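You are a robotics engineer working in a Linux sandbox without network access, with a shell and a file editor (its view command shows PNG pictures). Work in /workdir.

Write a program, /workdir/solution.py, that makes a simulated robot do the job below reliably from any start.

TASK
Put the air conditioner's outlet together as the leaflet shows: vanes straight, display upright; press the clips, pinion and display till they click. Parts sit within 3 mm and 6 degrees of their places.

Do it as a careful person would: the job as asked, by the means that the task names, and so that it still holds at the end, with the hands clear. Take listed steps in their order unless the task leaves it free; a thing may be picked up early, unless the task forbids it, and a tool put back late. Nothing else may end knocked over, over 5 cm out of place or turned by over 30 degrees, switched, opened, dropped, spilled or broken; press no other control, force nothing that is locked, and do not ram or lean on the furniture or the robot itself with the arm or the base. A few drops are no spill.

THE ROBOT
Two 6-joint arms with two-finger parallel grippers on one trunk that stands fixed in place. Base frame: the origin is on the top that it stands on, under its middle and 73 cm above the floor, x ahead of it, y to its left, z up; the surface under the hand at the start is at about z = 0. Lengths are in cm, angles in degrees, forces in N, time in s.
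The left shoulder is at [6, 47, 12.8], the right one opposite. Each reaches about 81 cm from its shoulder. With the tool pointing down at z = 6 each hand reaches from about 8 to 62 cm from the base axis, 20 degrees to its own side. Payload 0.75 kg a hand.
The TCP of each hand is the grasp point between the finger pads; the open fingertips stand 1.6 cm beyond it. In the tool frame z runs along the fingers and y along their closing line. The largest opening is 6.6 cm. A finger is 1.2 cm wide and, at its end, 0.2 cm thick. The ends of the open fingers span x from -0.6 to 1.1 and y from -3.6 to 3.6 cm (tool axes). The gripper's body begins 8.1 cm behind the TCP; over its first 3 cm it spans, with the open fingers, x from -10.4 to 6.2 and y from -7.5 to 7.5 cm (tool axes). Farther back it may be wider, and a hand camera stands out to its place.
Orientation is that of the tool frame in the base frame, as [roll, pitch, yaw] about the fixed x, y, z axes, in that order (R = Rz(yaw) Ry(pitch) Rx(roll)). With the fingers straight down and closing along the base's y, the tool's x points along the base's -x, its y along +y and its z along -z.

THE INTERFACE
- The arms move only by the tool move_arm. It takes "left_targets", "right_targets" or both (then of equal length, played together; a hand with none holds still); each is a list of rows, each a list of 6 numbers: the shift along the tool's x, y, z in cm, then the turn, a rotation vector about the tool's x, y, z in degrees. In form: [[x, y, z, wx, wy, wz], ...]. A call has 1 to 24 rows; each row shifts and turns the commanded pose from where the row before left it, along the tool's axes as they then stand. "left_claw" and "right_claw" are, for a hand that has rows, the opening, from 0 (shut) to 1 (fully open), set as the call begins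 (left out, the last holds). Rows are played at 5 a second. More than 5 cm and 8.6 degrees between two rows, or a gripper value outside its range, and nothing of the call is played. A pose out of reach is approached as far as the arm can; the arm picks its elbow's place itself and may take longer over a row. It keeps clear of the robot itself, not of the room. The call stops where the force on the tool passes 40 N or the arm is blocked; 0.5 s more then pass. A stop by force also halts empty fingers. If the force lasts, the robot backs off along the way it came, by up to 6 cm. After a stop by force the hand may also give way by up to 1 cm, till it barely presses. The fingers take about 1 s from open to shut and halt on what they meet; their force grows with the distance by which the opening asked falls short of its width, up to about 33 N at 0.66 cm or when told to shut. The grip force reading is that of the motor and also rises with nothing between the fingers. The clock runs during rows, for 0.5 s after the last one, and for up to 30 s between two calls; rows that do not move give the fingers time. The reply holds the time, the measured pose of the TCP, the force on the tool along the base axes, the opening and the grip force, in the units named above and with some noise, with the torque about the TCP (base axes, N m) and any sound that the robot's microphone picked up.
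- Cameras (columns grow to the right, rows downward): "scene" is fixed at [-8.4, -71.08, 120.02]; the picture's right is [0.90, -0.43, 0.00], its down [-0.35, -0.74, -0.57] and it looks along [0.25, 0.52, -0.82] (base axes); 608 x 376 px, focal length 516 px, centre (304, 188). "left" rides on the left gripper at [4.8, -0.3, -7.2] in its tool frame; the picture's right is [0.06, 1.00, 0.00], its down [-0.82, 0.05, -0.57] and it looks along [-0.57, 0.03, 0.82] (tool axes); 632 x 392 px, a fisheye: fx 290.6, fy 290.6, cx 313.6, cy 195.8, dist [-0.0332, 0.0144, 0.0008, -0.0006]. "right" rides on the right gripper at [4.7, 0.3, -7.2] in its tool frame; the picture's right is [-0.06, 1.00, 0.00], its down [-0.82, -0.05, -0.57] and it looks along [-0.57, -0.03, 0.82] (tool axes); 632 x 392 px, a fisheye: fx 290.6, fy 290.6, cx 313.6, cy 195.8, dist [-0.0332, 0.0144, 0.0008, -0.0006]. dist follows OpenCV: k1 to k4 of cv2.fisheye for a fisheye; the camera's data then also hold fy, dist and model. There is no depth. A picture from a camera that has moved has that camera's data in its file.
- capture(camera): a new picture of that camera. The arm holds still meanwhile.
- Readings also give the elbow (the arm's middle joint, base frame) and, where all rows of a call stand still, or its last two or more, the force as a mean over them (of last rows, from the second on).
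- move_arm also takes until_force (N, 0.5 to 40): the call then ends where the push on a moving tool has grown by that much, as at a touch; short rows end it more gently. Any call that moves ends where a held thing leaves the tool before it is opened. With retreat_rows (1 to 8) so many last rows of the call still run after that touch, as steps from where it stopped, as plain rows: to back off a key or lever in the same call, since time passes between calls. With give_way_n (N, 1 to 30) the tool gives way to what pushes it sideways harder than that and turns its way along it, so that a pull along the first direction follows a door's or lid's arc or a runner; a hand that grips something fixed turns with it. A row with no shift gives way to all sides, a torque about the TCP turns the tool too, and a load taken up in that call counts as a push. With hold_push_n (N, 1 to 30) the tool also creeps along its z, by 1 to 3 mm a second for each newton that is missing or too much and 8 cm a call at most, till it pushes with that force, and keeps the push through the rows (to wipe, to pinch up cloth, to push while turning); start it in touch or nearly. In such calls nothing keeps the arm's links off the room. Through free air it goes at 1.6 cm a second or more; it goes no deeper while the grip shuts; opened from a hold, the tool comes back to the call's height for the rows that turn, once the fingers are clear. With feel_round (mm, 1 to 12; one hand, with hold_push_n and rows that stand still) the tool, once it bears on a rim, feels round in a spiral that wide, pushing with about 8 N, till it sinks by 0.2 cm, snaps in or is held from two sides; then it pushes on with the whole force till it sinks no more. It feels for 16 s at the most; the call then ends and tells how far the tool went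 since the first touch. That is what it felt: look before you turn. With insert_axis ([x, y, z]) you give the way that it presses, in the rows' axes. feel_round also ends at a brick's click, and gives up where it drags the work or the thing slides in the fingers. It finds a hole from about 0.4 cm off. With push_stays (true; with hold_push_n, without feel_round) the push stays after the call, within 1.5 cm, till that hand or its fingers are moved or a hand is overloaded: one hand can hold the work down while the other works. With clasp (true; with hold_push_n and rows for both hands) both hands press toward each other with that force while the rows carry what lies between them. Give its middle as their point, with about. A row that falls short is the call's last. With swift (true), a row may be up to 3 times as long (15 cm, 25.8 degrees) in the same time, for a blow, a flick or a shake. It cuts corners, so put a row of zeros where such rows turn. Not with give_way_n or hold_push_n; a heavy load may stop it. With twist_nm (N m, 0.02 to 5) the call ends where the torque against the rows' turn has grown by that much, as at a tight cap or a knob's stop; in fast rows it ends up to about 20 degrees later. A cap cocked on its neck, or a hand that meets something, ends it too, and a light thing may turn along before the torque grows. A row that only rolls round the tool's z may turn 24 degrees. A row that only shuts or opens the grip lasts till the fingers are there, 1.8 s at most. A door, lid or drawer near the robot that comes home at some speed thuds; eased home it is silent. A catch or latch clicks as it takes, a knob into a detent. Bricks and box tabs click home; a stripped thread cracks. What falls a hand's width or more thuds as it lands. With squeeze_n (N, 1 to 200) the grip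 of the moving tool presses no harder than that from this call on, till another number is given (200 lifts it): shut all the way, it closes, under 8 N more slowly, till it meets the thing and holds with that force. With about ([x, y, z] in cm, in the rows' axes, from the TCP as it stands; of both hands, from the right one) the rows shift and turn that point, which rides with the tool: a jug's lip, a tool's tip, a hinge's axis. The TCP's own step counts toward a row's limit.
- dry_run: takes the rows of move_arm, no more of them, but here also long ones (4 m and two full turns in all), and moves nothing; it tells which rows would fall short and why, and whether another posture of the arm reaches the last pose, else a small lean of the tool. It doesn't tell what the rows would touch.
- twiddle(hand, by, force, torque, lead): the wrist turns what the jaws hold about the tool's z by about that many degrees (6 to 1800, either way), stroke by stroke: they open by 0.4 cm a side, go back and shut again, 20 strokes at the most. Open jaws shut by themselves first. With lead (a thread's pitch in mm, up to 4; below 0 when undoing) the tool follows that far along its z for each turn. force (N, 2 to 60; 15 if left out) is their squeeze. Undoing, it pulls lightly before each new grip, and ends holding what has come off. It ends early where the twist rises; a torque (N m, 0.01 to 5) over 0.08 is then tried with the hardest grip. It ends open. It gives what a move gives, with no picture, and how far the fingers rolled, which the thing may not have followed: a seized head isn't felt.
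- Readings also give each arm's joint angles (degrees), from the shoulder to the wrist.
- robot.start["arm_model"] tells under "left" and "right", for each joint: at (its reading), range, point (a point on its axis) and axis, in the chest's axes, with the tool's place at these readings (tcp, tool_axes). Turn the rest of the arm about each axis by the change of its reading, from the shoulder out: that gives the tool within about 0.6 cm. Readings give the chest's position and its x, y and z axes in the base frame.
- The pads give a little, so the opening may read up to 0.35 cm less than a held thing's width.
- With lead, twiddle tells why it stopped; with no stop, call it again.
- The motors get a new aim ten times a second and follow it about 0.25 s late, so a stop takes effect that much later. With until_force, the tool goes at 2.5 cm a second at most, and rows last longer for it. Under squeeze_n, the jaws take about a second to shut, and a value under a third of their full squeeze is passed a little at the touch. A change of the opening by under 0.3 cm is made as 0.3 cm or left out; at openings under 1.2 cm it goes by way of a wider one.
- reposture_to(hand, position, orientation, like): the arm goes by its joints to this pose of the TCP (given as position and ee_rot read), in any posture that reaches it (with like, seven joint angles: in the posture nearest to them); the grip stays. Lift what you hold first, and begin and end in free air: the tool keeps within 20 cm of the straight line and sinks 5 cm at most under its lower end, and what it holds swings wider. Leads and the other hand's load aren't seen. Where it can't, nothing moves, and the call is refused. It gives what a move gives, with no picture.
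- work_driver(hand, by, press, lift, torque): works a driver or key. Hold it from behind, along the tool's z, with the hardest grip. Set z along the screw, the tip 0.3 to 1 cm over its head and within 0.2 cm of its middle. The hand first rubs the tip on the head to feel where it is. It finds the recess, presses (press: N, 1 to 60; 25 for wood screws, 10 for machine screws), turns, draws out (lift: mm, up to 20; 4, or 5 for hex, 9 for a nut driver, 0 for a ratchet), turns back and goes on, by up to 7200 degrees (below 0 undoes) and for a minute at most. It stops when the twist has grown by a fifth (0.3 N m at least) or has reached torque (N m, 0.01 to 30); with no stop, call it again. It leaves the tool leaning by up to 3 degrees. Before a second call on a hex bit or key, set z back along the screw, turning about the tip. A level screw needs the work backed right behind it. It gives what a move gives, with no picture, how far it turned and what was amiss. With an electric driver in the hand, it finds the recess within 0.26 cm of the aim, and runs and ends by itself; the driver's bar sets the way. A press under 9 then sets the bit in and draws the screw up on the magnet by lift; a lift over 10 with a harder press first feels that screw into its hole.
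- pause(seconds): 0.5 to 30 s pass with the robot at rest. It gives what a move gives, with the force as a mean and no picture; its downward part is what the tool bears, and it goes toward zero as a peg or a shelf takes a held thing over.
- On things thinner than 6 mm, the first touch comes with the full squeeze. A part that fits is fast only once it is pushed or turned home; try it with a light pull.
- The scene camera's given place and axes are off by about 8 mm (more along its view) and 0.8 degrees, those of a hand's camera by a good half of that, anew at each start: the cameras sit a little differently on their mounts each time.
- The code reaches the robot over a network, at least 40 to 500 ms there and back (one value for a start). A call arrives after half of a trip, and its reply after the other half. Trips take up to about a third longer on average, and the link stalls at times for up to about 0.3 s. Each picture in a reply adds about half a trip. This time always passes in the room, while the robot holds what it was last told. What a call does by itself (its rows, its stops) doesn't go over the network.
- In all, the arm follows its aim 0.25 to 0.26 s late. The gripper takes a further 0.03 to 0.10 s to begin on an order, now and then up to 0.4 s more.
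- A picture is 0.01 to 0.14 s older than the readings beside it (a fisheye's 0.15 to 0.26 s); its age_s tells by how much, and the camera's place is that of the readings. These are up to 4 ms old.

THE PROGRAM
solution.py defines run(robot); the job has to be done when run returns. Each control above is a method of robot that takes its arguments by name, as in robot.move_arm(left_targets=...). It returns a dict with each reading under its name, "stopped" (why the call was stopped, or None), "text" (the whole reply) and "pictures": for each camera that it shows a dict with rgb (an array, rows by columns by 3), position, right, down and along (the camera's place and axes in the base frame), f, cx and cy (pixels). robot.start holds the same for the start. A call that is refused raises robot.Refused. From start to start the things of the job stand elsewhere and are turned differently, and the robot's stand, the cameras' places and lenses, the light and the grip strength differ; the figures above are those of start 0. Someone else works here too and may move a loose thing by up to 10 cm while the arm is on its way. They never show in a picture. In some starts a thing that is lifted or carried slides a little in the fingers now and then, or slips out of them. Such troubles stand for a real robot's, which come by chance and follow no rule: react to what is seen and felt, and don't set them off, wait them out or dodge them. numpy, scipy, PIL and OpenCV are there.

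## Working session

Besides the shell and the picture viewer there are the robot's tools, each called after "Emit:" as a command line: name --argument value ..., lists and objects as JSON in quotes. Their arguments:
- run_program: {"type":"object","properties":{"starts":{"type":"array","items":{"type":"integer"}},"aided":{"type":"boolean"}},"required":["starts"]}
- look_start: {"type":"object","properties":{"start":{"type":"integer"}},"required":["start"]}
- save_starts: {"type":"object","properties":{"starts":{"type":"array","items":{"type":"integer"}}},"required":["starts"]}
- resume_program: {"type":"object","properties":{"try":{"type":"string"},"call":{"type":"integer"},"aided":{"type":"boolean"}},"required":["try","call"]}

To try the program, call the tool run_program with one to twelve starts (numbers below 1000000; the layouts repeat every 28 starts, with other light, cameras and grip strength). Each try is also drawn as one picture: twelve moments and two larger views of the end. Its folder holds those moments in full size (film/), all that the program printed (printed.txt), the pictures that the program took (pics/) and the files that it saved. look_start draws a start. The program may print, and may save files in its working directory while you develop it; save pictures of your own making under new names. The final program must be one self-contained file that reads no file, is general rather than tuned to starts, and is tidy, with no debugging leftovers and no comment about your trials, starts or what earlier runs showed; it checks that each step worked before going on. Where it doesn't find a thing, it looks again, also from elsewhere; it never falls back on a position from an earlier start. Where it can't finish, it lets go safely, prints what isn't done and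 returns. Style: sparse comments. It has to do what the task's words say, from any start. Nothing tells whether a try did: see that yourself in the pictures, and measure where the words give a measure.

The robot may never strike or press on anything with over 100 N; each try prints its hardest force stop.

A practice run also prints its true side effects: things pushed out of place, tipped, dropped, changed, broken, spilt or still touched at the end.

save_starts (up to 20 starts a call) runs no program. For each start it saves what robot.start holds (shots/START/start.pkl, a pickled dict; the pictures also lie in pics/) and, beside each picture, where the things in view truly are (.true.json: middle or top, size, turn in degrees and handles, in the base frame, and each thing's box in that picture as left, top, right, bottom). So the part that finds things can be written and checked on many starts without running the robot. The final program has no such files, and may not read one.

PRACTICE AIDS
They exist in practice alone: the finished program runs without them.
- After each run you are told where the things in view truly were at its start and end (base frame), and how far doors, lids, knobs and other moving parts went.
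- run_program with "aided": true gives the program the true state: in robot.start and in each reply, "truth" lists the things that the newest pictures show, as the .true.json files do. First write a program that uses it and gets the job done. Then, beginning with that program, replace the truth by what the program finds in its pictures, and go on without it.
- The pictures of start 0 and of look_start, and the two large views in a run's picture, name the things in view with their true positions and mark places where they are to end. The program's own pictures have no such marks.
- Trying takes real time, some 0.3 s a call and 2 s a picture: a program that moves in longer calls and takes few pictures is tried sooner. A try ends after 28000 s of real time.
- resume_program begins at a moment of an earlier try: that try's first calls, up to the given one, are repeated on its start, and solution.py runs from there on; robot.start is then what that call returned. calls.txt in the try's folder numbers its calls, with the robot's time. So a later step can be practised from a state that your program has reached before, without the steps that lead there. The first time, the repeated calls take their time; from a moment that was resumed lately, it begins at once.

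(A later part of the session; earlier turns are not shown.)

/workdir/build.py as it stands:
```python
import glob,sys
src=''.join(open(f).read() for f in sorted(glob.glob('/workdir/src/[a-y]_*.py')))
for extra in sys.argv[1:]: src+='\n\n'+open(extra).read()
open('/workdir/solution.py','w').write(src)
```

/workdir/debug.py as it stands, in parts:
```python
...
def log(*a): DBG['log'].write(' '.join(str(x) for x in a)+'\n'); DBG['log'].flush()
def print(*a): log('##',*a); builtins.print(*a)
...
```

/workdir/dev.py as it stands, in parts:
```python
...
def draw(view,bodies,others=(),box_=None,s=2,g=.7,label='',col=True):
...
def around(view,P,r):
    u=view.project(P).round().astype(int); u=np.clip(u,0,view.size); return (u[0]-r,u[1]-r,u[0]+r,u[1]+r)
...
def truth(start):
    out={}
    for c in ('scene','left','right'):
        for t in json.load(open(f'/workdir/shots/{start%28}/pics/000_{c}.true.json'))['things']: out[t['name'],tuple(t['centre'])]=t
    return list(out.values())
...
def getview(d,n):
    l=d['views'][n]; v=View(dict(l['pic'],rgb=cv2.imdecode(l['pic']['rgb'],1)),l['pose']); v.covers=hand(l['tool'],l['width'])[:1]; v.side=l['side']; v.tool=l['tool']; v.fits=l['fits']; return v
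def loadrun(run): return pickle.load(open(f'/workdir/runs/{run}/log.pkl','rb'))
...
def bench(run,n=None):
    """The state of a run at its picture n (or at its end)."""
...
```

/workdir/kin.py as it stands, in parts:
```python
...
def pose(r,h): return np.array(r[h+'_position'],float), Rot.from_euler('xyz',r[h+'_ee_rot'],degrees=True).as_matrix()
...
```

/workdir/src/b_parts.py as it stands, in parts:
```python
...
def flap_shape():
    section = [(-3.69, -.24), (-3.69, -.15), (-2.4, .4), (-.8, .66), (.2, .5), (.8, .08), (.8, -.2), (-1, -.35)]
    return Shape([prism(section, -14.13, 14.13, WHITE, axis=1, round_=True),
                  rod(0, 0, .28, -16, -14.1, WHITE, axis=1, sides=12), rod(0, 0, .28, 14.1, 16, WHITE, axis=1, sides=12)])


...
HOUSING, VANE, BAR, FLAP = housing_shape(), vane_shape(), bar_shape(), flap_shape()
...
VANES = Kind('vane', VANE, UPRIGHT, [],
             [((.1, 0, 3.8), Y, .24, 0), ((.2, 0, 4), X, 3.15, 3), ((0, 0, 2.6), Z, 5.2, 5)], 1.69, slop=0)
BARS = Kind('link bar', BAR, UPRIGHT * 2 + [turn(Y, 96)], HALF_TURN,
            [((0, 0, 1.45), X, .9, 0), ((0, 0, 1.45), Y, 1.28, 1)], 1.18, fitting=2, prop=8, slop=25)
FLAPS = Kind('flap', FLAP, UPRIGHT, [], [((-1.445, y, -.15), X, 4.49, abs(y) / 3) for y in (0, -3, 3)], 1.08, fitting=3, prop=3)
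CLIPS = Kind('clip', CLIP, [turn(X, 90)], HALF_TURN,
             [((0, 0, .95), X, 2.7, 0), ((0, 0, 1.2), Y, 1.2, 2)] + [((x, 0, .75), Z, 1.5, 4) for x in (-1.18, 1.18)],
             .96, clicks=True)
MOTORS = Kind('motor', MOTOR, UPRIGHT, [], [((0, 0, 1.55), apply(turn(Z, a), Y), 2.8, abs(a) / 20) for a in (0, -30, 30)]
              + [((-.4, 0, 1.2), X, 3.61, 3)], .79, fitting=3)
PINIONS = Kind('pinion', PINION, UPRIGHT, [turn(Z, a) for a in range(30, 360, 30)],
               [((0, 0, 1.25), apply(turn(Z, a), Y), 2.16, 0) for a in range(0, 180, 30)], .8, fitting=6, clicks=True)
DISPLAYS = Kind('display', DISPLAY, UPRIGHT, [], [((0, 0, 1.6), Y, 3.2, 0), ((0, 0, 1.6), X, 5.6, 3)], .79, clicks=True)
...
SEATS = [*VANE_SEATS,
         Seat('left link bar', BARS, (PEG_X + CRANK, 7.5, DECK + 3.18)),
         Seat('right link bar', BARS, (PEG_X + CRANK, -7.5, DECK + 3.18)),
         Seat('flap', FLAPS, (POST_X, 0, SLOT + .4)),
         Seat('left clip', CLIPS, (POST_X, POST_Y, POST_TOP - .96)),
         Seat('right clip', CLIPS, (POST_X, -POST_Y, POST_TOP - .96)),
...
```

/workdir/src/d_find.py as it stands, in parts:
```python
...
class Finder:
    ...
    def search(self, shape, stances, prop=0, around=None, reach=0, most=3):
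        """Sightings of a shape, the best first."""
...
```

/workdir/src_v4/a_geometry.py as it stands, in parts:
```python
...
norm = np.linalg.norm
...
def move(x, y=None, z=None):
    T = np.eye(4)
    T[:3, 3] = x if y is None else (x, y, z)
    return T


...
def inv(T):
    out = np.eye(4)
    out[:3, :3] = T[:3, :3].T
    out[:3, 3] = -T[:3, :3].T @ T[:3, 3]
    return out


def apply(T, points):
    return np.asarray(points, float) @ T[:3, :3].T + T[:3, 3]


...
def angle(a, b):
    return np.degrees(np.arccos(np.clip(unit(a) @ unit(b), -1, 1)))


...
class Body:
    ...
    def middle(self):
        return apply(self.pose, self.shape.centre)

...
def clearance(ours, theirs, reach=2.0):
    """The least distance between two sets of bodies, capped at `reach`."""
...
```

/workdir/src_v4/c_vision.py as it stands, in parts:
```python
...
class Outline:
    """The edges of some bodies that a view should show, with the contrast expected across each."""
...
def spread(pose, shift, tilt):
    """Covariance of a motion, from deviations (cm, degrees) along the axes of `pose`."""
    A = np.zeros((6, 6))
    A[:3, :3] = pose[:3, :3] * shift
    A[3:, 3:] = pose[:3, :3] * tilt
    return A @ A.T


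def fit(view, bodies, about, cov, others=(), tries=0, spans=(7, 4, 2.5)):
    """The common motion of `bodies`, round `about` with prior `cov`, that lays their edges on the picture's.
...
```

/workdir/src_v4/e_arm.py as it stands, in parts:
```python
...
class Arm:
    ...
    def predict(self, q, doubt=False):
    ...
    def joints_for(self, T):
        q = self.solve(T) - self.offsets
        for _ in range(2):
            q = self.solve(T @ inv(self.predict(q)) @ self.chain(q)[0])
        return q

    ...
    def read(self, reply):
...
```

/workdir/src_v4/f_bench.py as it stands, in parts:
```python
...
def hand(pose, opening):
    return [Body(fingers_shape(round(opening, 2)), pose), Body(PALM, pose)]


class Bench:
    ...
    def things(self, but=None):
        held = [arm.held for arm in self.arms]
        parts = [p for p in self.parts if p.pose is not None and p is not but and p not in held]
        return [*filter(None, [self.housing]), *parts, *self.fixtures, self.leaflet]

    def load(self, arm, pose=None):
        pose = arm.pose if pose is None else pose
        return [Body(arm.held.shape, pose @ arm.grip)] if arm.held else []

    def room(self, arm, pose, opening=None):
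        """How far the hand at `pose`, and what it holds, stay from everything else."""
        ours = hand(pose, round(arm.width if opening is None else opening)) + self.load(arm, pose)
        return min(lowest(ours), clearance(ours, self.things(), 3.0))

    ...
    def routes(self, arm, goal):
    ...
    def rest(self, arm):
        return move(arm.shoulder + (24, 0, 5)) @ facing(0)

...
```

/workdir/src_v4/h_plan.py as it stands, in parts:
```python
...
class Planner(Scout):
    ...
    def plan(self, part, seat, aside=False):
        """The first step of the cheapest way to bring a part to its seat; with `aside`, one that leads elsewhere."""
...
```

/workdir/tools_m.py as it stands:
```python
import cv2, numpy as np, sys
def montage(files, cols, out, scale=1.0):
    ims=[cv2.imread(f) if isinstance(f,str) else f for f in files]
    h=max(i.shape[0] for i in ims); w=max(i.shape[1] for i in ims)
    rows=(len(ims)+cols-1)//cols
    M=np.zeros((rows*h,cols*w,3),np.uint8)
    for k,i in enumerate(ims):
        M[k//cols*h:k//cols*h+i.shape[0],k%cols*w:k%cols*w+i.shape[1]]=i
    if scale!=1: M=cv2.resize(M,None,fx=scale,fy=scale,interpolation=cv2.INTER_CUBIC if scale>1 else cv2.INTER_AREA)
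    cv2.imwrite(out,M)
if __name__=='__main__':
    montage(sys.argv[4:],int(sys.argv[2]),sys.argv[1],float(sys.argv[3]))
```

Emit:
resume_program --try "026_start55" --call 1450

```text
start 55: the program ran to its end; ended at 2180 s after 2 calls; force stops 0; side effects: outlet pinion is still touched; picture: runs/027_start55/film.png
truly, at the start (base frame, cm): air vane middle [14.5, 33.7, 3.5], turned -55.0 degrees; air vane middle [16.9, 30.3, 3.5], turned -55.0 degrees; air vane middle [19.3, 26.8, 3.5], turned -55.0 degrees; air vane middle [21.8, 23.4, 3.5], turned -55.0 degrees; air vane middle [21.7, 38.7, 3.5], turned -55.0 degrees; air vane middle [24.1, 35.3, 3.5], turned -55.0 degrees; air vane middle [26.5, 31.9, 3.5], turned -55.0 degrees; air vane middle [29.0, 28.4, 3.5], turned -55.0 degrees; link bar middle [40.6, -24.1, 1.2], turned 20.0 degrees; link bar middle [18.3, -22.4, 0.6], turned -80.0 degrees; louvre flap middle [41.4, -2.3, 1.6], turned -90.0 degrees; swing motor middle [35.7, -37.9, 1.5], turned -65.0 degrees; bearing clip middle [35.3, 5.7, 0.6], turned 117.0 degrees; bearing clip middle [54.5, -27.0, 0.6], turned -99.0 degrees; drive pinion middle [30.3, -44.3, 0.9], turned -155.0 degrees; display module middle [45.8, -43.8, 1.1], turned 77.0 degrees
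truly, at the end (base frame, cm): air vane middle [29.8, -8.0, 3.5], turned -91.0 degrees; air vane middle [29.8, -15.0, 3.5], turned -90.0 degrees; air vane middle [29.8, 3.5, 3.5], turned -90.0 degrees; air vane middle [29.8, 10.5, 3.5], turned -89.0 degrees; air vane middle [29.8, -4.5, 3.5], turned -91.0 degrees; air vane middle [29.8, -11.5, 3.5], turned -90.0 degrees; air vane middle [29.8, 0.0, 3.5], turned -89.0 degrees; air vane middle [29.8, 7.0, 3.5], turned -90.0 degrees; link bar middle [31.6, 5.2, 5.2], turned 90.0 degrees; link bar middle [31.7, -9.8, 5.2], turned -90.0 degrees; louvre flap middle [22.6, -2.1, 3.2], turned -90.0 degrees; swing motor middle [29.4, -20.3, 2.3], turned -90.0 degrees; bearing clip middle [24.0, 12.8, 3.6], turned -90.0 degrees; bearing clip middle [24.0, -17.4, 3.6], turned 90.0 degrees; drive pinion middle [29.8, -20.3, 3.7], turned -107.0 degrees; display module middle [45.8, -43.8, 1.1], turned 77.0 degrees
[30.67, -20.8, 5.61] [-3.9, -2.7, 8.8]
['clock: 2179.9', 'right_position: [30.77, -20.79, 4.75]', 'right_ee_rot: [-176.7, -3.3, -115.5]', 'right_ft_force: [2.7, 2.4, 2.7]', 'right_mean force: [-1.81, -1.12, 11.4]', 'right_moment: [0.05, 0.14, -0.04]', 'right_gripper_width: 2.06', 'right_gripper_force: 33.2', 'right_joint angles: [48.9, 11.3, 0.0, 111.8, -4.7, 59.3, -13.3]', 'right_elbow: [13.69, -38.21, 41.1]', "right joints allow a turn about the tool's z of: [180.0, -160.0]", 'the right tool went since the first touch: [0.14, 0.0, -0.84]', 'heard: snap', 'stopped in row 3 (right hand): it sank and bears again, or is held from two sides; the commanded pose is now the measured one']
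```

```bash
cd /workdir && python3 build.py debug.py && export OMP_NUM_THREADS=1 OPENBLAS_NUM_THREADS=1 && for s in 60 39 44 58; do echo == $s; grep -v "  cmd\|steer\|fingers [0-9]\|> rise\|grip \|check \|tray " runs/026_start$s/log.txt | grep -B3 "no free way" | cut -c1-150 | head -24; done
```

```text
== 60
[105 r c724 H 0.88 d[-0.56 -0.45 -0.16]]
[106 r c742]
   > set_down
## the right arm has no free way
--
[107 r c745 H 0.70 d[-0.07 -0.44 -0.27]]
PLAN left link bar t1179 c745 right from [  9.8 -21.9   6.3] lean (-1, 0) w 0.90 -> [9.5 6.  0. ] lean (0, 0) slop 0 up 0 
   > set_down
## the right arm has no free way
--
[108 r c748 H 0.76 d[0.1  0.11 0.13]]
PLAN left link bar t1185 c748 right from [  9.8 -21.9   6.3] lean (-1, 0) w 0.90 -> [10.5 -0.   0. ] lean (0, 0) slop 0 up 0 
   > set_down
## the right arm has no free way
--
[109 r c751 H 0.85 d[0.09 0.39 0.21]]
PLAN left link bar t1191 c751 right from [  9.9 -21.8   6.3] lean (-1, 0) w 0.90 -> [10.5 -0.   0. ] lean (0, 0) slop 0 up 0 
   > set_down
## the right arm has no free way
--
[110 r c754 H 0.79 d[ 0.04 -0.13 -0.01]]
PLAN left link bar t1197 c754 right from [  9.9 -21.7   6.3] lean (-1, 0) w 0.90 -> [9.5 6.  0. ] lean (0, 0) slop 0 up 0 
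   > set_down
## the right arm has no free way
== 39
[163 r c1316]
[164 r c1332]
   > set_down
## the right arm has no free way
== 44
     not allowed left [16.9 36.2  7.8]
     not allowed left [16.9 36.2  7.8]
     not allowed left [16.9 36.2  7.8]
## the left arm has no free way
--
     not allowed left [16.6 35.8  7.8]
     not allowed left [16.6 35.8  7.8]
     not allowed left [16.6 35.8  7.8]
## the left arm has no free way
--
     not allowed left [17.1 36.4  7.7]
     not allowed left [17.1 36.4  7.7]
     not allowed left [17.1 36.4  7.7]
## the left arm has no free way
== 58
     not allowed left [17.7 36.3  7.8]
     not allowed left [17.7 36.3  7.8]
     not allowed left [17.7 36.3  7.8]
## the left arm has no free way
--
     not allowed left [17.3 35.8  7.8]
     not allowed left [17.3 35.8  7.8]
     not allowed left [17.3 35.8  7.8]
## the left arm has no free way
```

```bash
cd /workdir && export OMP_NUM_THREADS=1 OPENBLAS_NUM_THREADS=1 && awk '/PLAN left link bar/{p=1} p' runs/026_start60/log.txt | grep "PLAN\|##" | head -12 | cut -c1-140; cat > tmp/rt.py <<'E'
exec(open('/workdir/dev.py').read())
b,d=bench('026_start60',107); arm=b.right; b.left.q=b.left.joints_for(b.rest(b.left)); b.left.pose=b.rest(b.left)
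v=getview(d,107); f=[f for f in v.fits if f[0]=='BAR'][0]
part=min((p for p in b.parts if p.kind is BARS),key=lambda p:abs(p.middle[1]+15))
print([p.middle for p in b.parts if p.kind is BARS], b.housing.middle)
arm.held=part; arm.grip=inv(v.tool)@v.pose@f[1]; part.pose=arm.pose@arm.grip
s=b.plan(part,SEATS[8]); goal=move(2.5*Z)@s.end@inv(arm.grip); print(goal,b.room(arm,goal),b.room(arm,arm.pose))
print(arm.q,arm.joints_for(goal))
for path in b.routes(arm,goal):
    r=np.array([b.room(arm,arm.predict(q)) for q in path]); i=r.argmin(); T=arm.predict(path[i])
    ours=hand(T,1)+b.load(arm,T)
    print(len(path),r.min().round(2),T[:3,3],[(k,j) for k,o in enumerate(ours) for j,t in enumerate(b.things()) if clearance([o],[t],3)<r.min()+.01],min(q[4] for q in path))
print([(j,t.middle.round()) for j,t in enumerate(b.things()) if j>13])
E
python3 tmp/rt.py
```

```text
PLAN left link bar t1142 c721 right from [  9.3 -17.2   1.3] lean (0, 1) w 0.90 -> [9.5 6.  0. ] lean (0, 0) slop 0 up 0 
## the right arm has no free way
PLAN left link bar t1179 c745 right from [  9.8 -21.9   6.3] lean (-1, 0) w 0.90 -> [9.5 6.  0. ] lean (0, 0) slop 0 up 0 
## the right arm has no free way
PLAN left link bar t1185 c748 right from [  9.8 -21.9   6.3] lean (-1, 0) w 0.90 -> [10.5 -0.   0. ] lean (0, 0) slop 0 up 0 
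## the right arm has no free way
PLAN left link bar t1191 c751 right from [  9.9 -21.8   6.3] lean (-1, 0) w 0.90 -> [10.5 -0.   0. ] lean (0, 0) slop 0 up 0 
## the right arm has no free way
PLAN left link bar t1197 c754 right from [  9.9 -21.7   6.3] lean (-1, 0) w 0.90 -> [9.5 6.  0. ] lean (0, 0) slop 0 up 0 
## the right arm has no free way
PLAN left link bar t1203 c757 right from [  9.9 -21.6   6.3] lean (-1, 0) w 0.90 -> [ 9.5 -9.   0. ] lean (0, 0) slop 0 up 0 
PLAN left link bar t1228 c773 left from [ 9.7 -9.   1.2] lean (4, 1) w 0.90 -> [26.8 10.2  4. ] lean (5, 0) slop 0 up 0 SEAT
[array([ 25.17, -41.99,   1.07]), array([  9.81, -21.86,   6.27])] [23.41  2.73  1.9 ]
[[ 0.   -1.   -0.    9.5 ]
 [-1.   -0.    0.02  6.2 ]
 [-0.02  0.   -1.    4.95]
 [ 0.    0.    0.    1.  ]] 1.3778463638561256 3.0
[ 81.31 -10.84 132.86   0.07  57.96   0.68] [86.16 40.   63.57  0.2  75.55 -4.03]
11 -0.13 [9.73 1.53 5.29] [] 58.93852244380914
16 -0.2 [9.7  1.97 7.97] [] 59.14083952015347
20 -0.19 [ 9.69  1.8  11.97] [] 61.31690475089092
25 -0.18 [ 9.67  1.57 15.48] [] 61.529053752453535
18 -0.89 [ 8.91 -2.73  7.94] [] 59.14083952015347
22 -0.89 [ 8.9  -2.79 11.94] [] 61.31690475089092
27 -0.89 [ 8.9  -2.87 15.44] [] 61.529053752453535
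18 -0.91 [ 8.9  -2.8   7.97] [] 58.610704562691474
22 -0.93 [ 8.89 -3.02 11.99] [] 61.31690475089092
27 -0.91 [ 8.87 -3.3  15.51] [] 61.529053752453535
[(14, array([13., 12.,  1.])), (15, array([ 31., -27.,   1.])), (16, array([ 0.,  0., 30.])), (17, array([ 6., 47.,  9.])), (18, array([  6., -47.,   9.])), (19, array([35.,  3.,  1.])), (20, array([ 21., -31.,   1.])), (21, array([26., 37.,  0.])), (22, array([57.,  1., 14.]))]
```

```bash
cd /workdir && export OMP_NUM_THREADS=1 OPENBLAS_NUM_THREADS=1 && cat > tmp/lay.py <<'E'
exec(open('/workdir/dev.py').read())
for st in range(28):
    T=truth(st); o=[]
    for t in T:
        c=np.array(t['centre'][:2]); r=min(norm(c-(6,47)),norm(c-(6,-47))); p=norm(c)
        if r<19 or p<13: o.append('%s r%.0f p%.0f'%(t['name'].split()[-1],r,p))
    print(st,len(T),sorted(set(o)))
E
python3 tmp/lay.py;  grep -v "  cmd\|steer\|fingers [0-9]\|> rise\|grip \|check \|tray " runs/026_start44/log.txt | grep "PLAN\|##" | grep -B1 -A1 "##" | cut -c1-140; cat tmp/pr.py | head -30
```

```text
0 16 ['vane r17 p49']
1 16 []
2 16 ['bar r18 p51', 'vane r16 p40']
3 16 []
4 16 ['vane r15 p46', 'vane r18 p43']
5 16 ['bar r17 p40']
6 16 []
7 16 ['clip r13 p50', 'pinion r13 p36', 'vane r16 p43']
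8 16 ['clip r14 p39', 'clip r44 p12', 'module r17 p51', 'vane r16 p44', 'vane r17 p40', 'vane r19 p35']
9 16 ['vane r15 p44', 'vane r18 p40']
10 16 ['bar r14 p47', 'clip r19 p31', 'vane r16 p37', 'vane r18 p32']
11 16 ['bar r18 p46', 'vane r16 p34', 'vane r18 p41']
12 16 ['bar r15 p33', 'motor r42 p11']
13 16 ['bar r17 p32', 'motor r39 p9']
14 16 ['clip r18 p52']
15 16 []
16 16 ['clip r13 p47', 'vane r15 p40', 'vane r18 p36']
17 16 ['vane r15 p37', 'vane r18 p45']
18 16 ['clip r46 p11', 'motor r38 p12']
19 16 []
20 16 []
21 16 ['vane r18 p45']
22 16 []
23 16 ['bar r17 p33', 'clip r15 p36', 'vane r16 p42']
24 16 []
25 16 []
26 16 ['module r16 p52', 'pinion r17 p31', 'vane r18 p44', 'vane r19 p40']
27 16 ['vane r16 p37', 'vane r18 p44']
PLAN vane 5 t1165 c830 left from [17.4 36.5  3.6] lean (0, 0) w 0.24 -> [29.1 -4.4  0.8] lean (0, 0) slop 0 up 0 SEAT
## the left arm has no free way
PLAN vane 5 t1169 c831 left from [17.4 36.5  3.6] lean (0, 0) w 0.24 -> [29.1 -4.4  0.8] lean (0, 0) slop 0 up 0 SEAT
## the left arm has no free way
PLAN vane 5 t1169 c831 left from [17.4 36.5  3.6] lean (-20, 0) w 0.24 -> [25.1 28.3  0.8] lean (-20, 0) slop 0 up 0 peg
## the left arm has no free way
PLAN vane 5 t1169 c831 left from [17.4 36.5  3.6] lean (20, 0) w 0.24 -> [25.2 24.1  0.8] lean (20, 0) slop 0 up 0 peg
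--
PLAN display t2137 c1486 left from [11.9  0.   1.1] lean (1, 0) w 3.20 -> [29.5 15.9  0.8] lean (0, 0) slop 0 up 0 SEAT
## The outlet is put together.
## MB 278 cpu 159 calls 1544 pics 182 clock 2226
exec(open('/workdir/dev.py').read())
import re
from scipy.optimize import least_squares
S=[]; other=0
for run in ('024_start0','024_start7','025_start7'):
    b=Bench(Fake(int(run.split('start')[1])))
    for x in pickle.load(open(f'runs/{run}/probe.pkl','rb')):
        w,side,n,qs,Ts,text=x if len(x)==6 else (6.6,*x)
        arm=getattr(b,side); m=re.search(r'\(row (\d+): ([^;]*); short by ([\d.]+) cm',text); Ts=Ts[:24-n]
        k=len(Ts) if not m else int(m[1])-1-n
        if k<1 or (m and 'body' not in m[2]): other+=1; continue
        S.append(dict(w=w,side=side,arm=arm,qs=qs,Ts=np.array(Ts),k=k,short=float(m[3]) if m else None))
B=[];J=[];W=[];BW=[]
for s in S:
    if s['short'] is None or s['short']>2.1: continue
    T=s['Ts'][s['k']].copy(); a=s['arm']; T[:3,3]-=a.shoulder*(1,1,0); be=heading(T[:3,3]); T=move(s['short']-.3,0,0)@turn(Z,-be)@T; B.append(T); BW.append(turn(Z,be)@T); J.append((be*-np.sign(a.shoulder[1]),*s['qs'][s['k']])); W.append(s['w'])
B=np.array(B); J=np.array(J); W=np.array(W); BW=np.array(BW)
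```

```bash
cd /workdir && grep -h "##\|heard" runs/02[1-6]*/log.txt | sed 's/MB.*//; s/REPLY [a-z]* //' | sort | uniq -c | sort -rn | cut -c1-140 | head -30; cat > tmp/ev.py <<'E'
import sys,glob,re
import numpy as np
for f in sorted(sum([glob.glob('runs/%s*/log.txt'%a) for a in sys.argv[1:]],[])):
    cur='';k=0;pic=''
    for l in open(f):
        if l.startswith('PLAN'): cur=l[5:l.index(' t')]; k=0
        if l.startswith('['): pic=l.split()[0][1:]
        m=re.search(r'\[([-\d. e]+)\]',l)
        if l.startswith('     grip') and m:
            v=np.array(m[1].split(),float); k+=1
            if np.linalg.norm(v[:3])>(.25 if k==1 else .12) or np.linalg.norm(v[3:])>(5 if k==1 else 2.5): print(f[5:-8],pic,cur,k,l.strip()[:110])
        if l.startswith('     check') and m and cur:
            v=np.array(m[1].split(),float)
            if np.linalg.norm(v[:2])>1.5 and float(l.split()[2])>.5: print(f[5:-8],pic,cur,l.strip()[:110])
        if l.startswith('     tray') and m:
            v=np.array(m[1].split(),float)
            if np.linalg.norm(v[:2])>1 or float(l.split()[1])<.55: print(f[5:-8],pic,cur,l.strip()[:110])
        if '> seek' in l or ('> inspect' in l and cur): print(f[5:-8],pic,cur,l.strip())
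E
python3 tmp/ev.py 026 | head -50
```

```text
     55    None ['heard: snap']
     25 ## the right arm has no free way
     17 ## the fingers missed the vane
     14 ## 
     13 ## The outlet is put together.
      7 ## the fingers missed the link bar
      6 ## the left arm would meet the robot
      6 ## the left arm has no free way
      5 ## line 1597, in confirm
      4 ## the fingers could not get round the link bar
      4 ## the display would not go in
      3 ## the flap would not go in
      3 ## the fingers could not get round the clip
      2 ## the vane has slid in the fingers
      1 ## the vane would not go in
      1 ## the pinion would not go in
      1 ## the pinion has slid in the fingers
      1 ## cpu 88 calls 207 pics 61 clock 476
      1 ## cpu 81 calls 220 pics 64 clock 498
      1 ## cpu 81 calls 196 pics 58 clock 446
      1 ## cpu 73 calls 193 pics 57 clock 372
      1 ## cpu 70 calls 185 pics 56 clock 386
      1 ## cpu 202 calls 1954 pics 207 clock 3244
      1 ## cpu 173 calls 2031 pics 208 clock 2812
      1 ## cpu 133 calls 1353 pics 181 clock 2058
      1 ## Stopped: there is no way to bring the flap to its place
      1 ## Stopped: the right clip could not be put in
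      1 ## Stopped: the pinion could not be put in
      1 ## Stopped: the left link bar could not be put in
      1 ## Not done: right clip, motor, pinion, display
026_start28 95 vane 6 2 grip 0.73 of 0.45 0.74 [0.05 0.   0.26 0.08 2.69 0.51] w 0.14
026_start35 103 vane 7 > inspect
026_start35 115 vane 6 > inspect
026_start35 141 flap > inspect
026_start35 142 flap > inspect
026_start39 126 flap > inspect
026_start39 127 flap > inspect
026_start39 137 left clip > inspect
026_start39 138 left clip > inspect
026_start39 143 left clip 3 grip 0.65 of 0.38 0.63 [-0.14  0.09  0.31 -0.45  3.03  0.2 ] w 2.60
026_start39 148 right clip 2 grip 0.80 of 0.63 0.80 [-0.02 -0.01 -0.06 -0.2   2.61 -0.12] w 2.58
026_start41 105 left link bar 2 grip 0.80 of 0.62 0.71 [-0.08  0.01  0.19  0.66  0.54  0.56] w 0.88
026_start55 139 left clip 3 grip 0.67 of 0.44 0.65 [-0.11  0.15  0.22 -0.41  3.83 -0.13] w 2.58
026_start58 63 vane 1 2 grip 0.64 of 0.38 0.65 [ 0.08 -0.01  0.24 -0.08  2.56  0.12] w 0.15
026_start58 87 vane 8 > inspect
026_start58 103 vane 7 > inspect
026_start58 146 flap 2 grip 0.91 of 0.57 0.90 [-0.32 -0.11  0.11  7.2  -0.05  0.12] w 4.26
026_start59 100 vane 6 2 grip 0.80 of 0.45 0.77 [ 0.12 -0.01  0.16 -0.25  1.9  -0.1 ] w 0.14
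026_start59 111 left link bar 2 grip 0.84 of 0.22 0.78 [ 0.21 -0.01  0.28  0.21  0.83  0.11] w 0.88
026_start60 137 flap 11 grip 0.60 of 0.60 0.62 [ 0.07  0.04  0.07  0.09  6.66 -2.15] w 4.36
026_start60 139 flap 2 grip 0.59 of 0.39 0.49 [ 0.24 -0.04 -0.12  0.3  -2.19  2.08] w 4.34
026_start61 102 vane 6 2 grip 0.85 of 0.41 0.85 [ 0.18  0.01  0.24 -0.05  4.14 -0.34] w 0.14
026_start61 125 flap 2 grip 0.99 of 0.62 0.97 [-0.04 -0.13 -0.21  3.53  0.33 -1.03] w 4.22
026_start61 131 left clip 2 grip 0.72 of 0.51 0.63 0.76 [-0.57  0.05  0.83 -1.74 -2.77 -0.39] w 2.62
026_start61 139 right clip 2 grip 0.96 of 0.71 0.96 [-0.15 -0.05  0.3   0.89 -1.21  0.73] w 2.62
```

```bash
cd /workdir && for a in "35 103" "35 141" "39 126" "39 137" "58 87"; do set -- $a; echo "== $a"; grep -v "  cmd\|steer\|fingers [0-9]\|> rise" runs/026_start$1/log.txt | grep -B2 -A9 "^\[$2 " | cut -c1-135; done
```

```text
== 35 103
     grip 0.68 of 0.67 [-0.   -0.    0.   -0.02  0.08 -0.11] w 0.13
   > let_go
[103 r c714 H 0.76 d[0.04 0.22 0.26]]
     check VANE 0.38 sup 0.47 shown 1.00 [-0.01 -0.   -0.01  0.09  0.08  0.37] [ 29.69 -11.53   3.59]
     check VANE 0.17 sup 0.22 shown 0.97 [ 0.02  0.19  0.   -0.05 -0.03  7.54] [ 30.03 -12.28   1.39]
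     check VANE 0.08 sup 0.22 shown 0.91 [ 0.41  0.5   0.01  0.   -0.48 -0.09] [ 28.13 -13.35   3.41]
     check VANE 0.15 sup 0.19 shown 0.93 [-0.26  0.07 -0.02 -0.04  0.01  8.22] [ 30.08 -12.65   1.38]
     check VANE 0.38 sup 0.47 shown 0.99 [ 0.06 -0.01 -0.18  0.22  0.28  0.39] [ 29.75 -11.54   3.42]
   > inspect
[104 r c717 H 0.85 d[0.3  0.04 0.21]]
     check VANE 0.78 sup 0.86 shown 1.00 [ 0.02  0.01 -0.02  0.01  0.12  0.5 ] [ 29.72 -11.52   3.59]
ERROR vane 7 [ 0.03  0.05  0.05 -0.03  0.11  0.73]
== 35 141
ERROR flap [ 0.03 -0.18  0.07 -0.02  0.74  0.1 ]
   > review
[141 r c1114 H 0.90 d[ 0.08  0.05 -0.05]]
     check FLAP 0.86 sup 0.88 shown 0.65 [ 0.01 -0.07  0.08 -0.02  0.03 -0.1 ] [22.54 -2.53  3.3 ]
ERROR flap [ 0.04 -0.25  0.14 -0.05  0.77  0.  ]
   > inspect
[142 r c1117 H 0.92 d[-0.01  0.17  0.52]]
     check FLAP 0.93 sup 0.93 shown 0.73 [ 0.01 -0.05  0.06  0.05  0.15  0.04] [22.56 -2.58  3.36]
ERROR flap [ 0.05 -0.3   0.21  0.    0.91  0.04]
   > inspect
[143 r c1120 H 0.87 d[-0.04  0.05  0.09]]
     check FLAP 0.97 sup 0.98 shown 0.85 [-0.02  0.13 -0.03  0.25 -0.1   0.03] [22.54 -2.46  3.33]
== 39 126
ERROR flap [ 0.08 -0.17  0.04 -0.09  0.62  0.14]
   > review
[126 r c978 H 0.90 d[-0.05  0.25  0.07]]
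     check FLAP 0.88 sup 0.88 shown 0.66 [ 0.02 -0.09  0.12 -0.09  0.16 -0.04] [22.57 -2.7   3.32]
ERROR flap [ 0.1  -0.26  0.16 -0.17  0.78  0.1 ]
   > inspect
[127 r c981 H 0.91 d[-0.1   0.11  0.65]]
     check FLAP 0.92 sup 0.93 shown 0.73 [ 0.03 -0.04  0.06 -0.    0.35  0.04] [22.6  -2.74  3.37]
ERROR flap [ 0.13 -0.3   0.22 -0.18  1.13  0.14]
   > inspect
[128 r c984 H 0.88 d[-0.06  0.09  0.26]]
     check FLAP 0.95 sup 0.96 shown 0.93 [-0.04  0.17 -0.02 -0.02 -0.33 -0.13] [22.55 -2.57  3.35]
== 39 137
     check CLIP 0.09 sup 0.16 shown 1.00 [ 0.06 -0.39 -0.12  0.08  0.03  2.06] [ 9.24 14.11  0.63]
PLAN left clip t1845 c1052 left from [10.2 12.2  0.7] lean (0, 0) w 2.70 -> [24.  12.6  2.8] lean (0, 0) slop 0 up 0 SEAT
[137 l c1057 H 0.74 d[-0.2   0.51 -0.48]]
     check CLIP 0.00 sup 0.02 shown 1.00 [ 0.07 -0.2   0.01  0.02  0.01 -0.87] [10.27 11.99  0.68]
     check CLIP 0.00 sup 0.01 shown 1.00 [-0.07  0.16 -0.06 -0.07 -0.03 -0.06] [10.13 12.35  0.61]
   > inspect
[138 l c1060 H 0.58 d[ 0.24 -0.14  1.  ]]
     check CLIP 0.00 sup 0.00 shown 1.00 [ 0.06  0.01  0.   -0.    0.    0.18] [10.26 12.2   0.67]
     check CLIP 0.00 sup 0.01 shown 1.00 [ 0.37  0.21  0.01 -0.06  0.13 -0.89] [10.57 12.4   0.68]
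   > inspect
[139 l c1063]
     check CLIP 0.00 sup 0.00 shown 1.00 [ 0.11  0.04 -0.   -0.    0.    0.26] [10.31 12.23  0.67]
== 58 87
     check VANE 0.08 sup 0.11 shown 0.58 [ 0.17  0.02  0.   -0.03  0.03  2.26] [30.89 -0.95  1.4 ]
PLAN vane 8 t1009 c520 right from [29.8 -4.7  3.6] lean (0, 0) w 0.24 -> [ 28.5 -15.1   0.8] lean (0, 0) slop 0 up 0 SEAT
[87 r c524 H 0.78 d[ 0.03 -0.21 -0.66]]
     check VANE 0.39 sup 0.51 shown 1.00 [ 0.01  0.   -0.01  0.18 -0.    0.11] [29.85 -4.65  3.61]
     check VANE 0.08 sup 0.24 shown 0.98 [-0.01  0.01  0.02  0.85  0.08  0.86] [29.92 -4.79  3.43]
     check VANE 0.07 sup 0.13 shown 0.42 [-0.58  0.08 -0.03 -0.07 -0.06  3.79] [30.53  1.25  1.37]
     check VANE 0.39 sup 0.52 shown 1.00 [ 0.03  0.   -0.06  0.23  0.17  0.15] [29.86 -4.65  3.56]
   > inspect
[88 r c527 H 0.83 d[0.08 0.04 0.35]]
     check VANE 0.67 sup 0.78 shown 1.00 [ 0.07 -0.01 -0.02  0.04  0.15  0.09] [29.9  -4.66  3.6 ]
PLAN vane 8 t1030 c527 right from [29.9 -4.7  3.6] lean (0, 0) w 0.24 -> [ 28.5 -15.1   0.8] lean (0, 0) slop 0 up 0 SEAT
[89 r c530 H 0.75 d[-0.18 -0.16 -0.21]]
```

```bash
cd /workdir && export OMP_NUM_THREADS=1 OPENBLAS_NUM_THREADS=1 && cat > tmp/fe.py <<'E'
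exec(open('/workdir/dev.py').read())
import re
ims=[]
for st in (28,35,39,41,44,55,58,59,61):
    run='026_start%d'%st; d=loadrun(run); L=open(f'runs/{run}/log.txt').read().split('\n')
    i=next(i for i,l in enumerate(L) if l.startswith('ERROR flap')); n0=int(re.findall(r'\[(\d+) [lr]',' '.join(L[:i]))[-1])
    pl=[l for l in L if l.startswith('PLAN flap')][-1]
    H=d['H']; seat=H@move(SEATS[10].at); out={1:[],-1:[]}
    for n in range(n0,len(d['views'])):
        v=getview(d,n)
        if not v.fits or v.fits[0][0]!='HOUSING' or v.fits[0][2]<.6: continue
        oth=[Body(HOUSING,H)]+[Body(k.shape,T) for k,T in zip([VANES]*8+[BARS,BARS,FLAPS,CLIPS,CLIPS,MOTORS,PINIONS,DISPLAYS],d['views'][n]['parts']) if k is not FLAPS and T is not None]
        for side in (1,-1):
            S=flap_shape(); S.outer&=S.points[:,1]*side>14.05
            e=apply(seat,(-1.5,side*14.1,0))
            if norm(e-v.eye)>28 or angle(v.eye-e,Z)>45 or len(Outline(v,[Body(S,seat)],oth))<40: continue
            D,s,_=fit(v,[Body(S,seat)],e,spread(seat,[.05,.3,.03],.1),oth,3,(4,2.5))
            if s>.6: out[side].append(round((inv(seat)@D@seat)[1,3],2))
    print(st,pl.split()[4],[l.split('[')[1].split()[1] for l in L if l.startswith('ERROR flap')],'L',np.array(out[1]),'R',np.array(out[-1]))
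E
python3 tmp/fe.py; ls runs/026_start35/film
```

```text
28 left ['-0.08', '-0.05'] L [] R [-0.22 -0.14 -0.14]
35 left ['-0.18', '-0.25', '-0.3', '-0.17'] L [-0.12] R [-0.21 -0.22 -0.23 -0.14]
39 left ['-0.17', '-0.26', '-0.3', '-0.13'] L [-0.14 -0.28] R [-0.22 -0.04]
41 left ['-0.08', '-0.08'] L [] R [-0.17  0.02  0.01  0.03  0.05  0.05  0.04]
44 right ['-0.02', '-0.07'] L [ 0.03 -0.09] R []
55 right ['0.16', '0.13'] L [0.19 0.1 ] R [0.24 0.24 0.24 0.24 0.25 0.24 0.24 0.25 0.25 0.24]
58 left ['0.11', '0.07'] L [0.21] R []
59 right ['0.12', '0.16'] L [0.29] R [0.25 0.28 0.28 0.28 0.27]
61 right ['0.14', '0.13'] L [0.21] R [0.15 0.15 0.25 0.25]
00_0s.png
01_49s.png
02_128s.png
03_210s.png
04_340s.png
05_525s.png
06_798s.png
07_985s.png
08_1213s.png
09_1493s.png
10_2047s.png
11_2294s.png
```

```bash
cd /workdir && for s in 35 39 55 59 61; do echo == $s; awk '/PLAN flap/{p=1} /ERROR flap/{if(p) exit} p' runs/026_start$s/log.txt | grep  "grip\|check\|fingers 0" | cut -c1-110; awk '/PLAN flap/{p=1} /let_go/{if(p) exit} p' runs/026_start$s/log.txt | grep cmd | tail -1; done; export OMP_NUM_THREADS=1; cat > tmp/s.py <<'E'
exec(open('/workdir/dev.py').read())
import re
ims=[]
for st in (35,59):
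    run='026_start%d'%st; d=loadrun(run); L=open(f'runs/{run}/log.txt').read().split('\n')
    pl=next(i for i,l in enumerate(L) if l.startswith('PLAN flap')); nc=int(re.findall(r'\[(\d+) [lr]',' '.join(L[pl:]))[0])
    for n in (nc,nc+1,nc+3):
        v=getview(d,n); f=[f for f in v.fits if f[0]=='FLAP'][0]; b=Body(FLAP,v.pose@f[1])
        e=max((apply(b.pose,(-1.4,s*14.1,0)) for s in (1,-1)),key=lambda p:norm(p-v.eye))
        ims.append(draw(v,[b],v.covers,around(v,e,48),s=4.5,g=1,label='%d %d'%(st,n)))
montage(ims,3,'tmp/m.png')
E
python3 tmp/s.py
```

```text
== 35
     check FLAP 0.82 sup 0.98 shown 0.51 [ 0.11  0.01 -0.09  0.13  0.1   0.1 ] [40.44  3.39  1.59]
     fingers 0.00 -> 4.36 f 33 moved [ 0.3  0.4 -1.3]
     grip 0.99 of 0.99 [ 0.    0.01  0.    0.21 -0.02 -0.06] w 4.36
     grip 0.99 of 0.99 [-0.    0.    0.    0.03  0.   -0.01] w 4.36
     grip 0.97 of 0.96 [-0.   -0.    0.    0.02  0.   -0.  ] w 4.36
     check FLAP 0.81 sup 0.95 shown 0.51 [-0.01  0.   -0.02  0.42  0.76  0.02] [22.53 -2.46  3.22]
        cmd  -0.4  -0.0  -2.5 | off   1.9  -0.2   2.4   -0.4  -0.0   0.0 | F   8.8   0.2  10.4 b 10.9 push 6.6
== 39
     check FLAP 0.74 sup 0.98 shown 0.46 [ 0.17  0.07  0.02 -0.33  0.89 -0.33] [40.27  1.04  1.74]
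     fingers 0.00 -> 4.38 f 32 moved [ 0.2 -0.5 -0.1]
     grip 0.98 of 0.98 [ 0.03 -0.01 -0.01  0.46 -0.14 -0.1 ] w 4.38
     grip 0.98 of 0.98 [-0.   -0.   -0.    0.04  0.01 -0.03] w 4.38
     grip 0.97 of 0.95 [-0.   -0.    0.    0.03 -0.01 -0.01] w 4.38
     check FLAP 0.71 sup 0.91 shown 0.47 [-0.03  0.03 -0.02  0.38  0.76 -0.05] [22.54 -2.6   3.19]
        cmd  -0.4  -0.2  -2.5 | off   2.1   0.5   2.1   -0.4  -0.1   0.2 | F   8.0   0.2  10.1 b 10.5 push 6.7
== 55
     check FLAP 0.68 sup 0.97 shown 0.43 [-0.01 -0.05  0.17 -0.24  0.07 -0.18] [42.5  -2.03  1.65]
     fingers 0.00 -> 4.37 f 32 moved [ 0.4 -0.4 -0.4]
     grip 0.97 of 0.97 [ 0.02  0.    0.   -0.03 -0.11  0.04] w 4.37
     grip 0.96 of 0.95 [-0.   -0.    0.    0.    0.07  0.03] w 4.37
     grip 0.92 of 0.92 [-0.    0.    0.   -0.01 -0.07 -0.01] w 4.37
     check FLAP 0.71 sup 0.95 shown 0.45 [-0.02  0.12 -0.08 -0.33  0.73 -0.09] [23.62 -1.87  3.18]
        cmd  -0.0   0.1  -2.5 | off   0.4  -0.3   2.6    0.4  -0.2   0.0 | F   3.0  -0.1   9.9 b 9.4 push 5.3
== 59
     check FLAP 0.90 sup 1.00 shown 0.55 [ 0.06 -0.01  0.07  0.27  0.05  0.1 ] [46.41 -0.18  1.64]
     fingers 0.00 -> 4.34 f 34 moved [-0.9  0.5 -3. ]
     grip 0.99 of 0.99 [-0.   -0.01  0.02 -0.07 -0.01  0.18] w 4.34
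     grip 0.99 of 0.97 [-0.   -0.   -0.   -0.02  0.04 -0.02] w 4.34
     grip 0.96 of 0.96 [-0.    0.   -0.    0.    0.   -0.02] w 4.34
     check FLAP 0.89 sup 0.98 shown 0.55 [-0.05  0.06 -0.02 -0.32  0.8  -0.03] [23.01 -1.79  3.25]
        cmd  -0.0   0.2  -2.5 | off   0.9  -0.4   2.7    0.3  -0.1   0.0 | F   4.3  -0.6  10.1 b 9.9 push 5.3
== 61
     check FLAP 0.79 sup 0.99 shown 0.48 [ 0.04  0.04 -0.22 -0.43  0.2  -0.38] [45.78 -0.19  1.53]
     fingers 0.00 -> 4.39 f 25 moved [ 0.9 -0.5 -1.5]
     grip 0.96 of 0.97 [-0.01 -0.01  0.01 -0.09 -0.17  0.22] w 4.37
     grip 0.99 of 0.62 0.97 [-0.04 -0.13 -0.21  3.53  0.33 -1.03] w 4.22
     grip 0.94 of 0.94 [-0.   -0.    0.    0.04  0.05 -0.05] w 4.22
     check FLAP 0.82 sup 0.97 shown 0.51 [-0.04  0.   -0.13 -0.53  0.67  0.16] [23.23 -2.16  3.23]
        cmd  -1.1  -0.0  -1.5 | off   3.8   0.1   4.0    1.0  -0.3  -0.1 | F   7.7  -0.9  13.6 b 14.3 push 9.7
```

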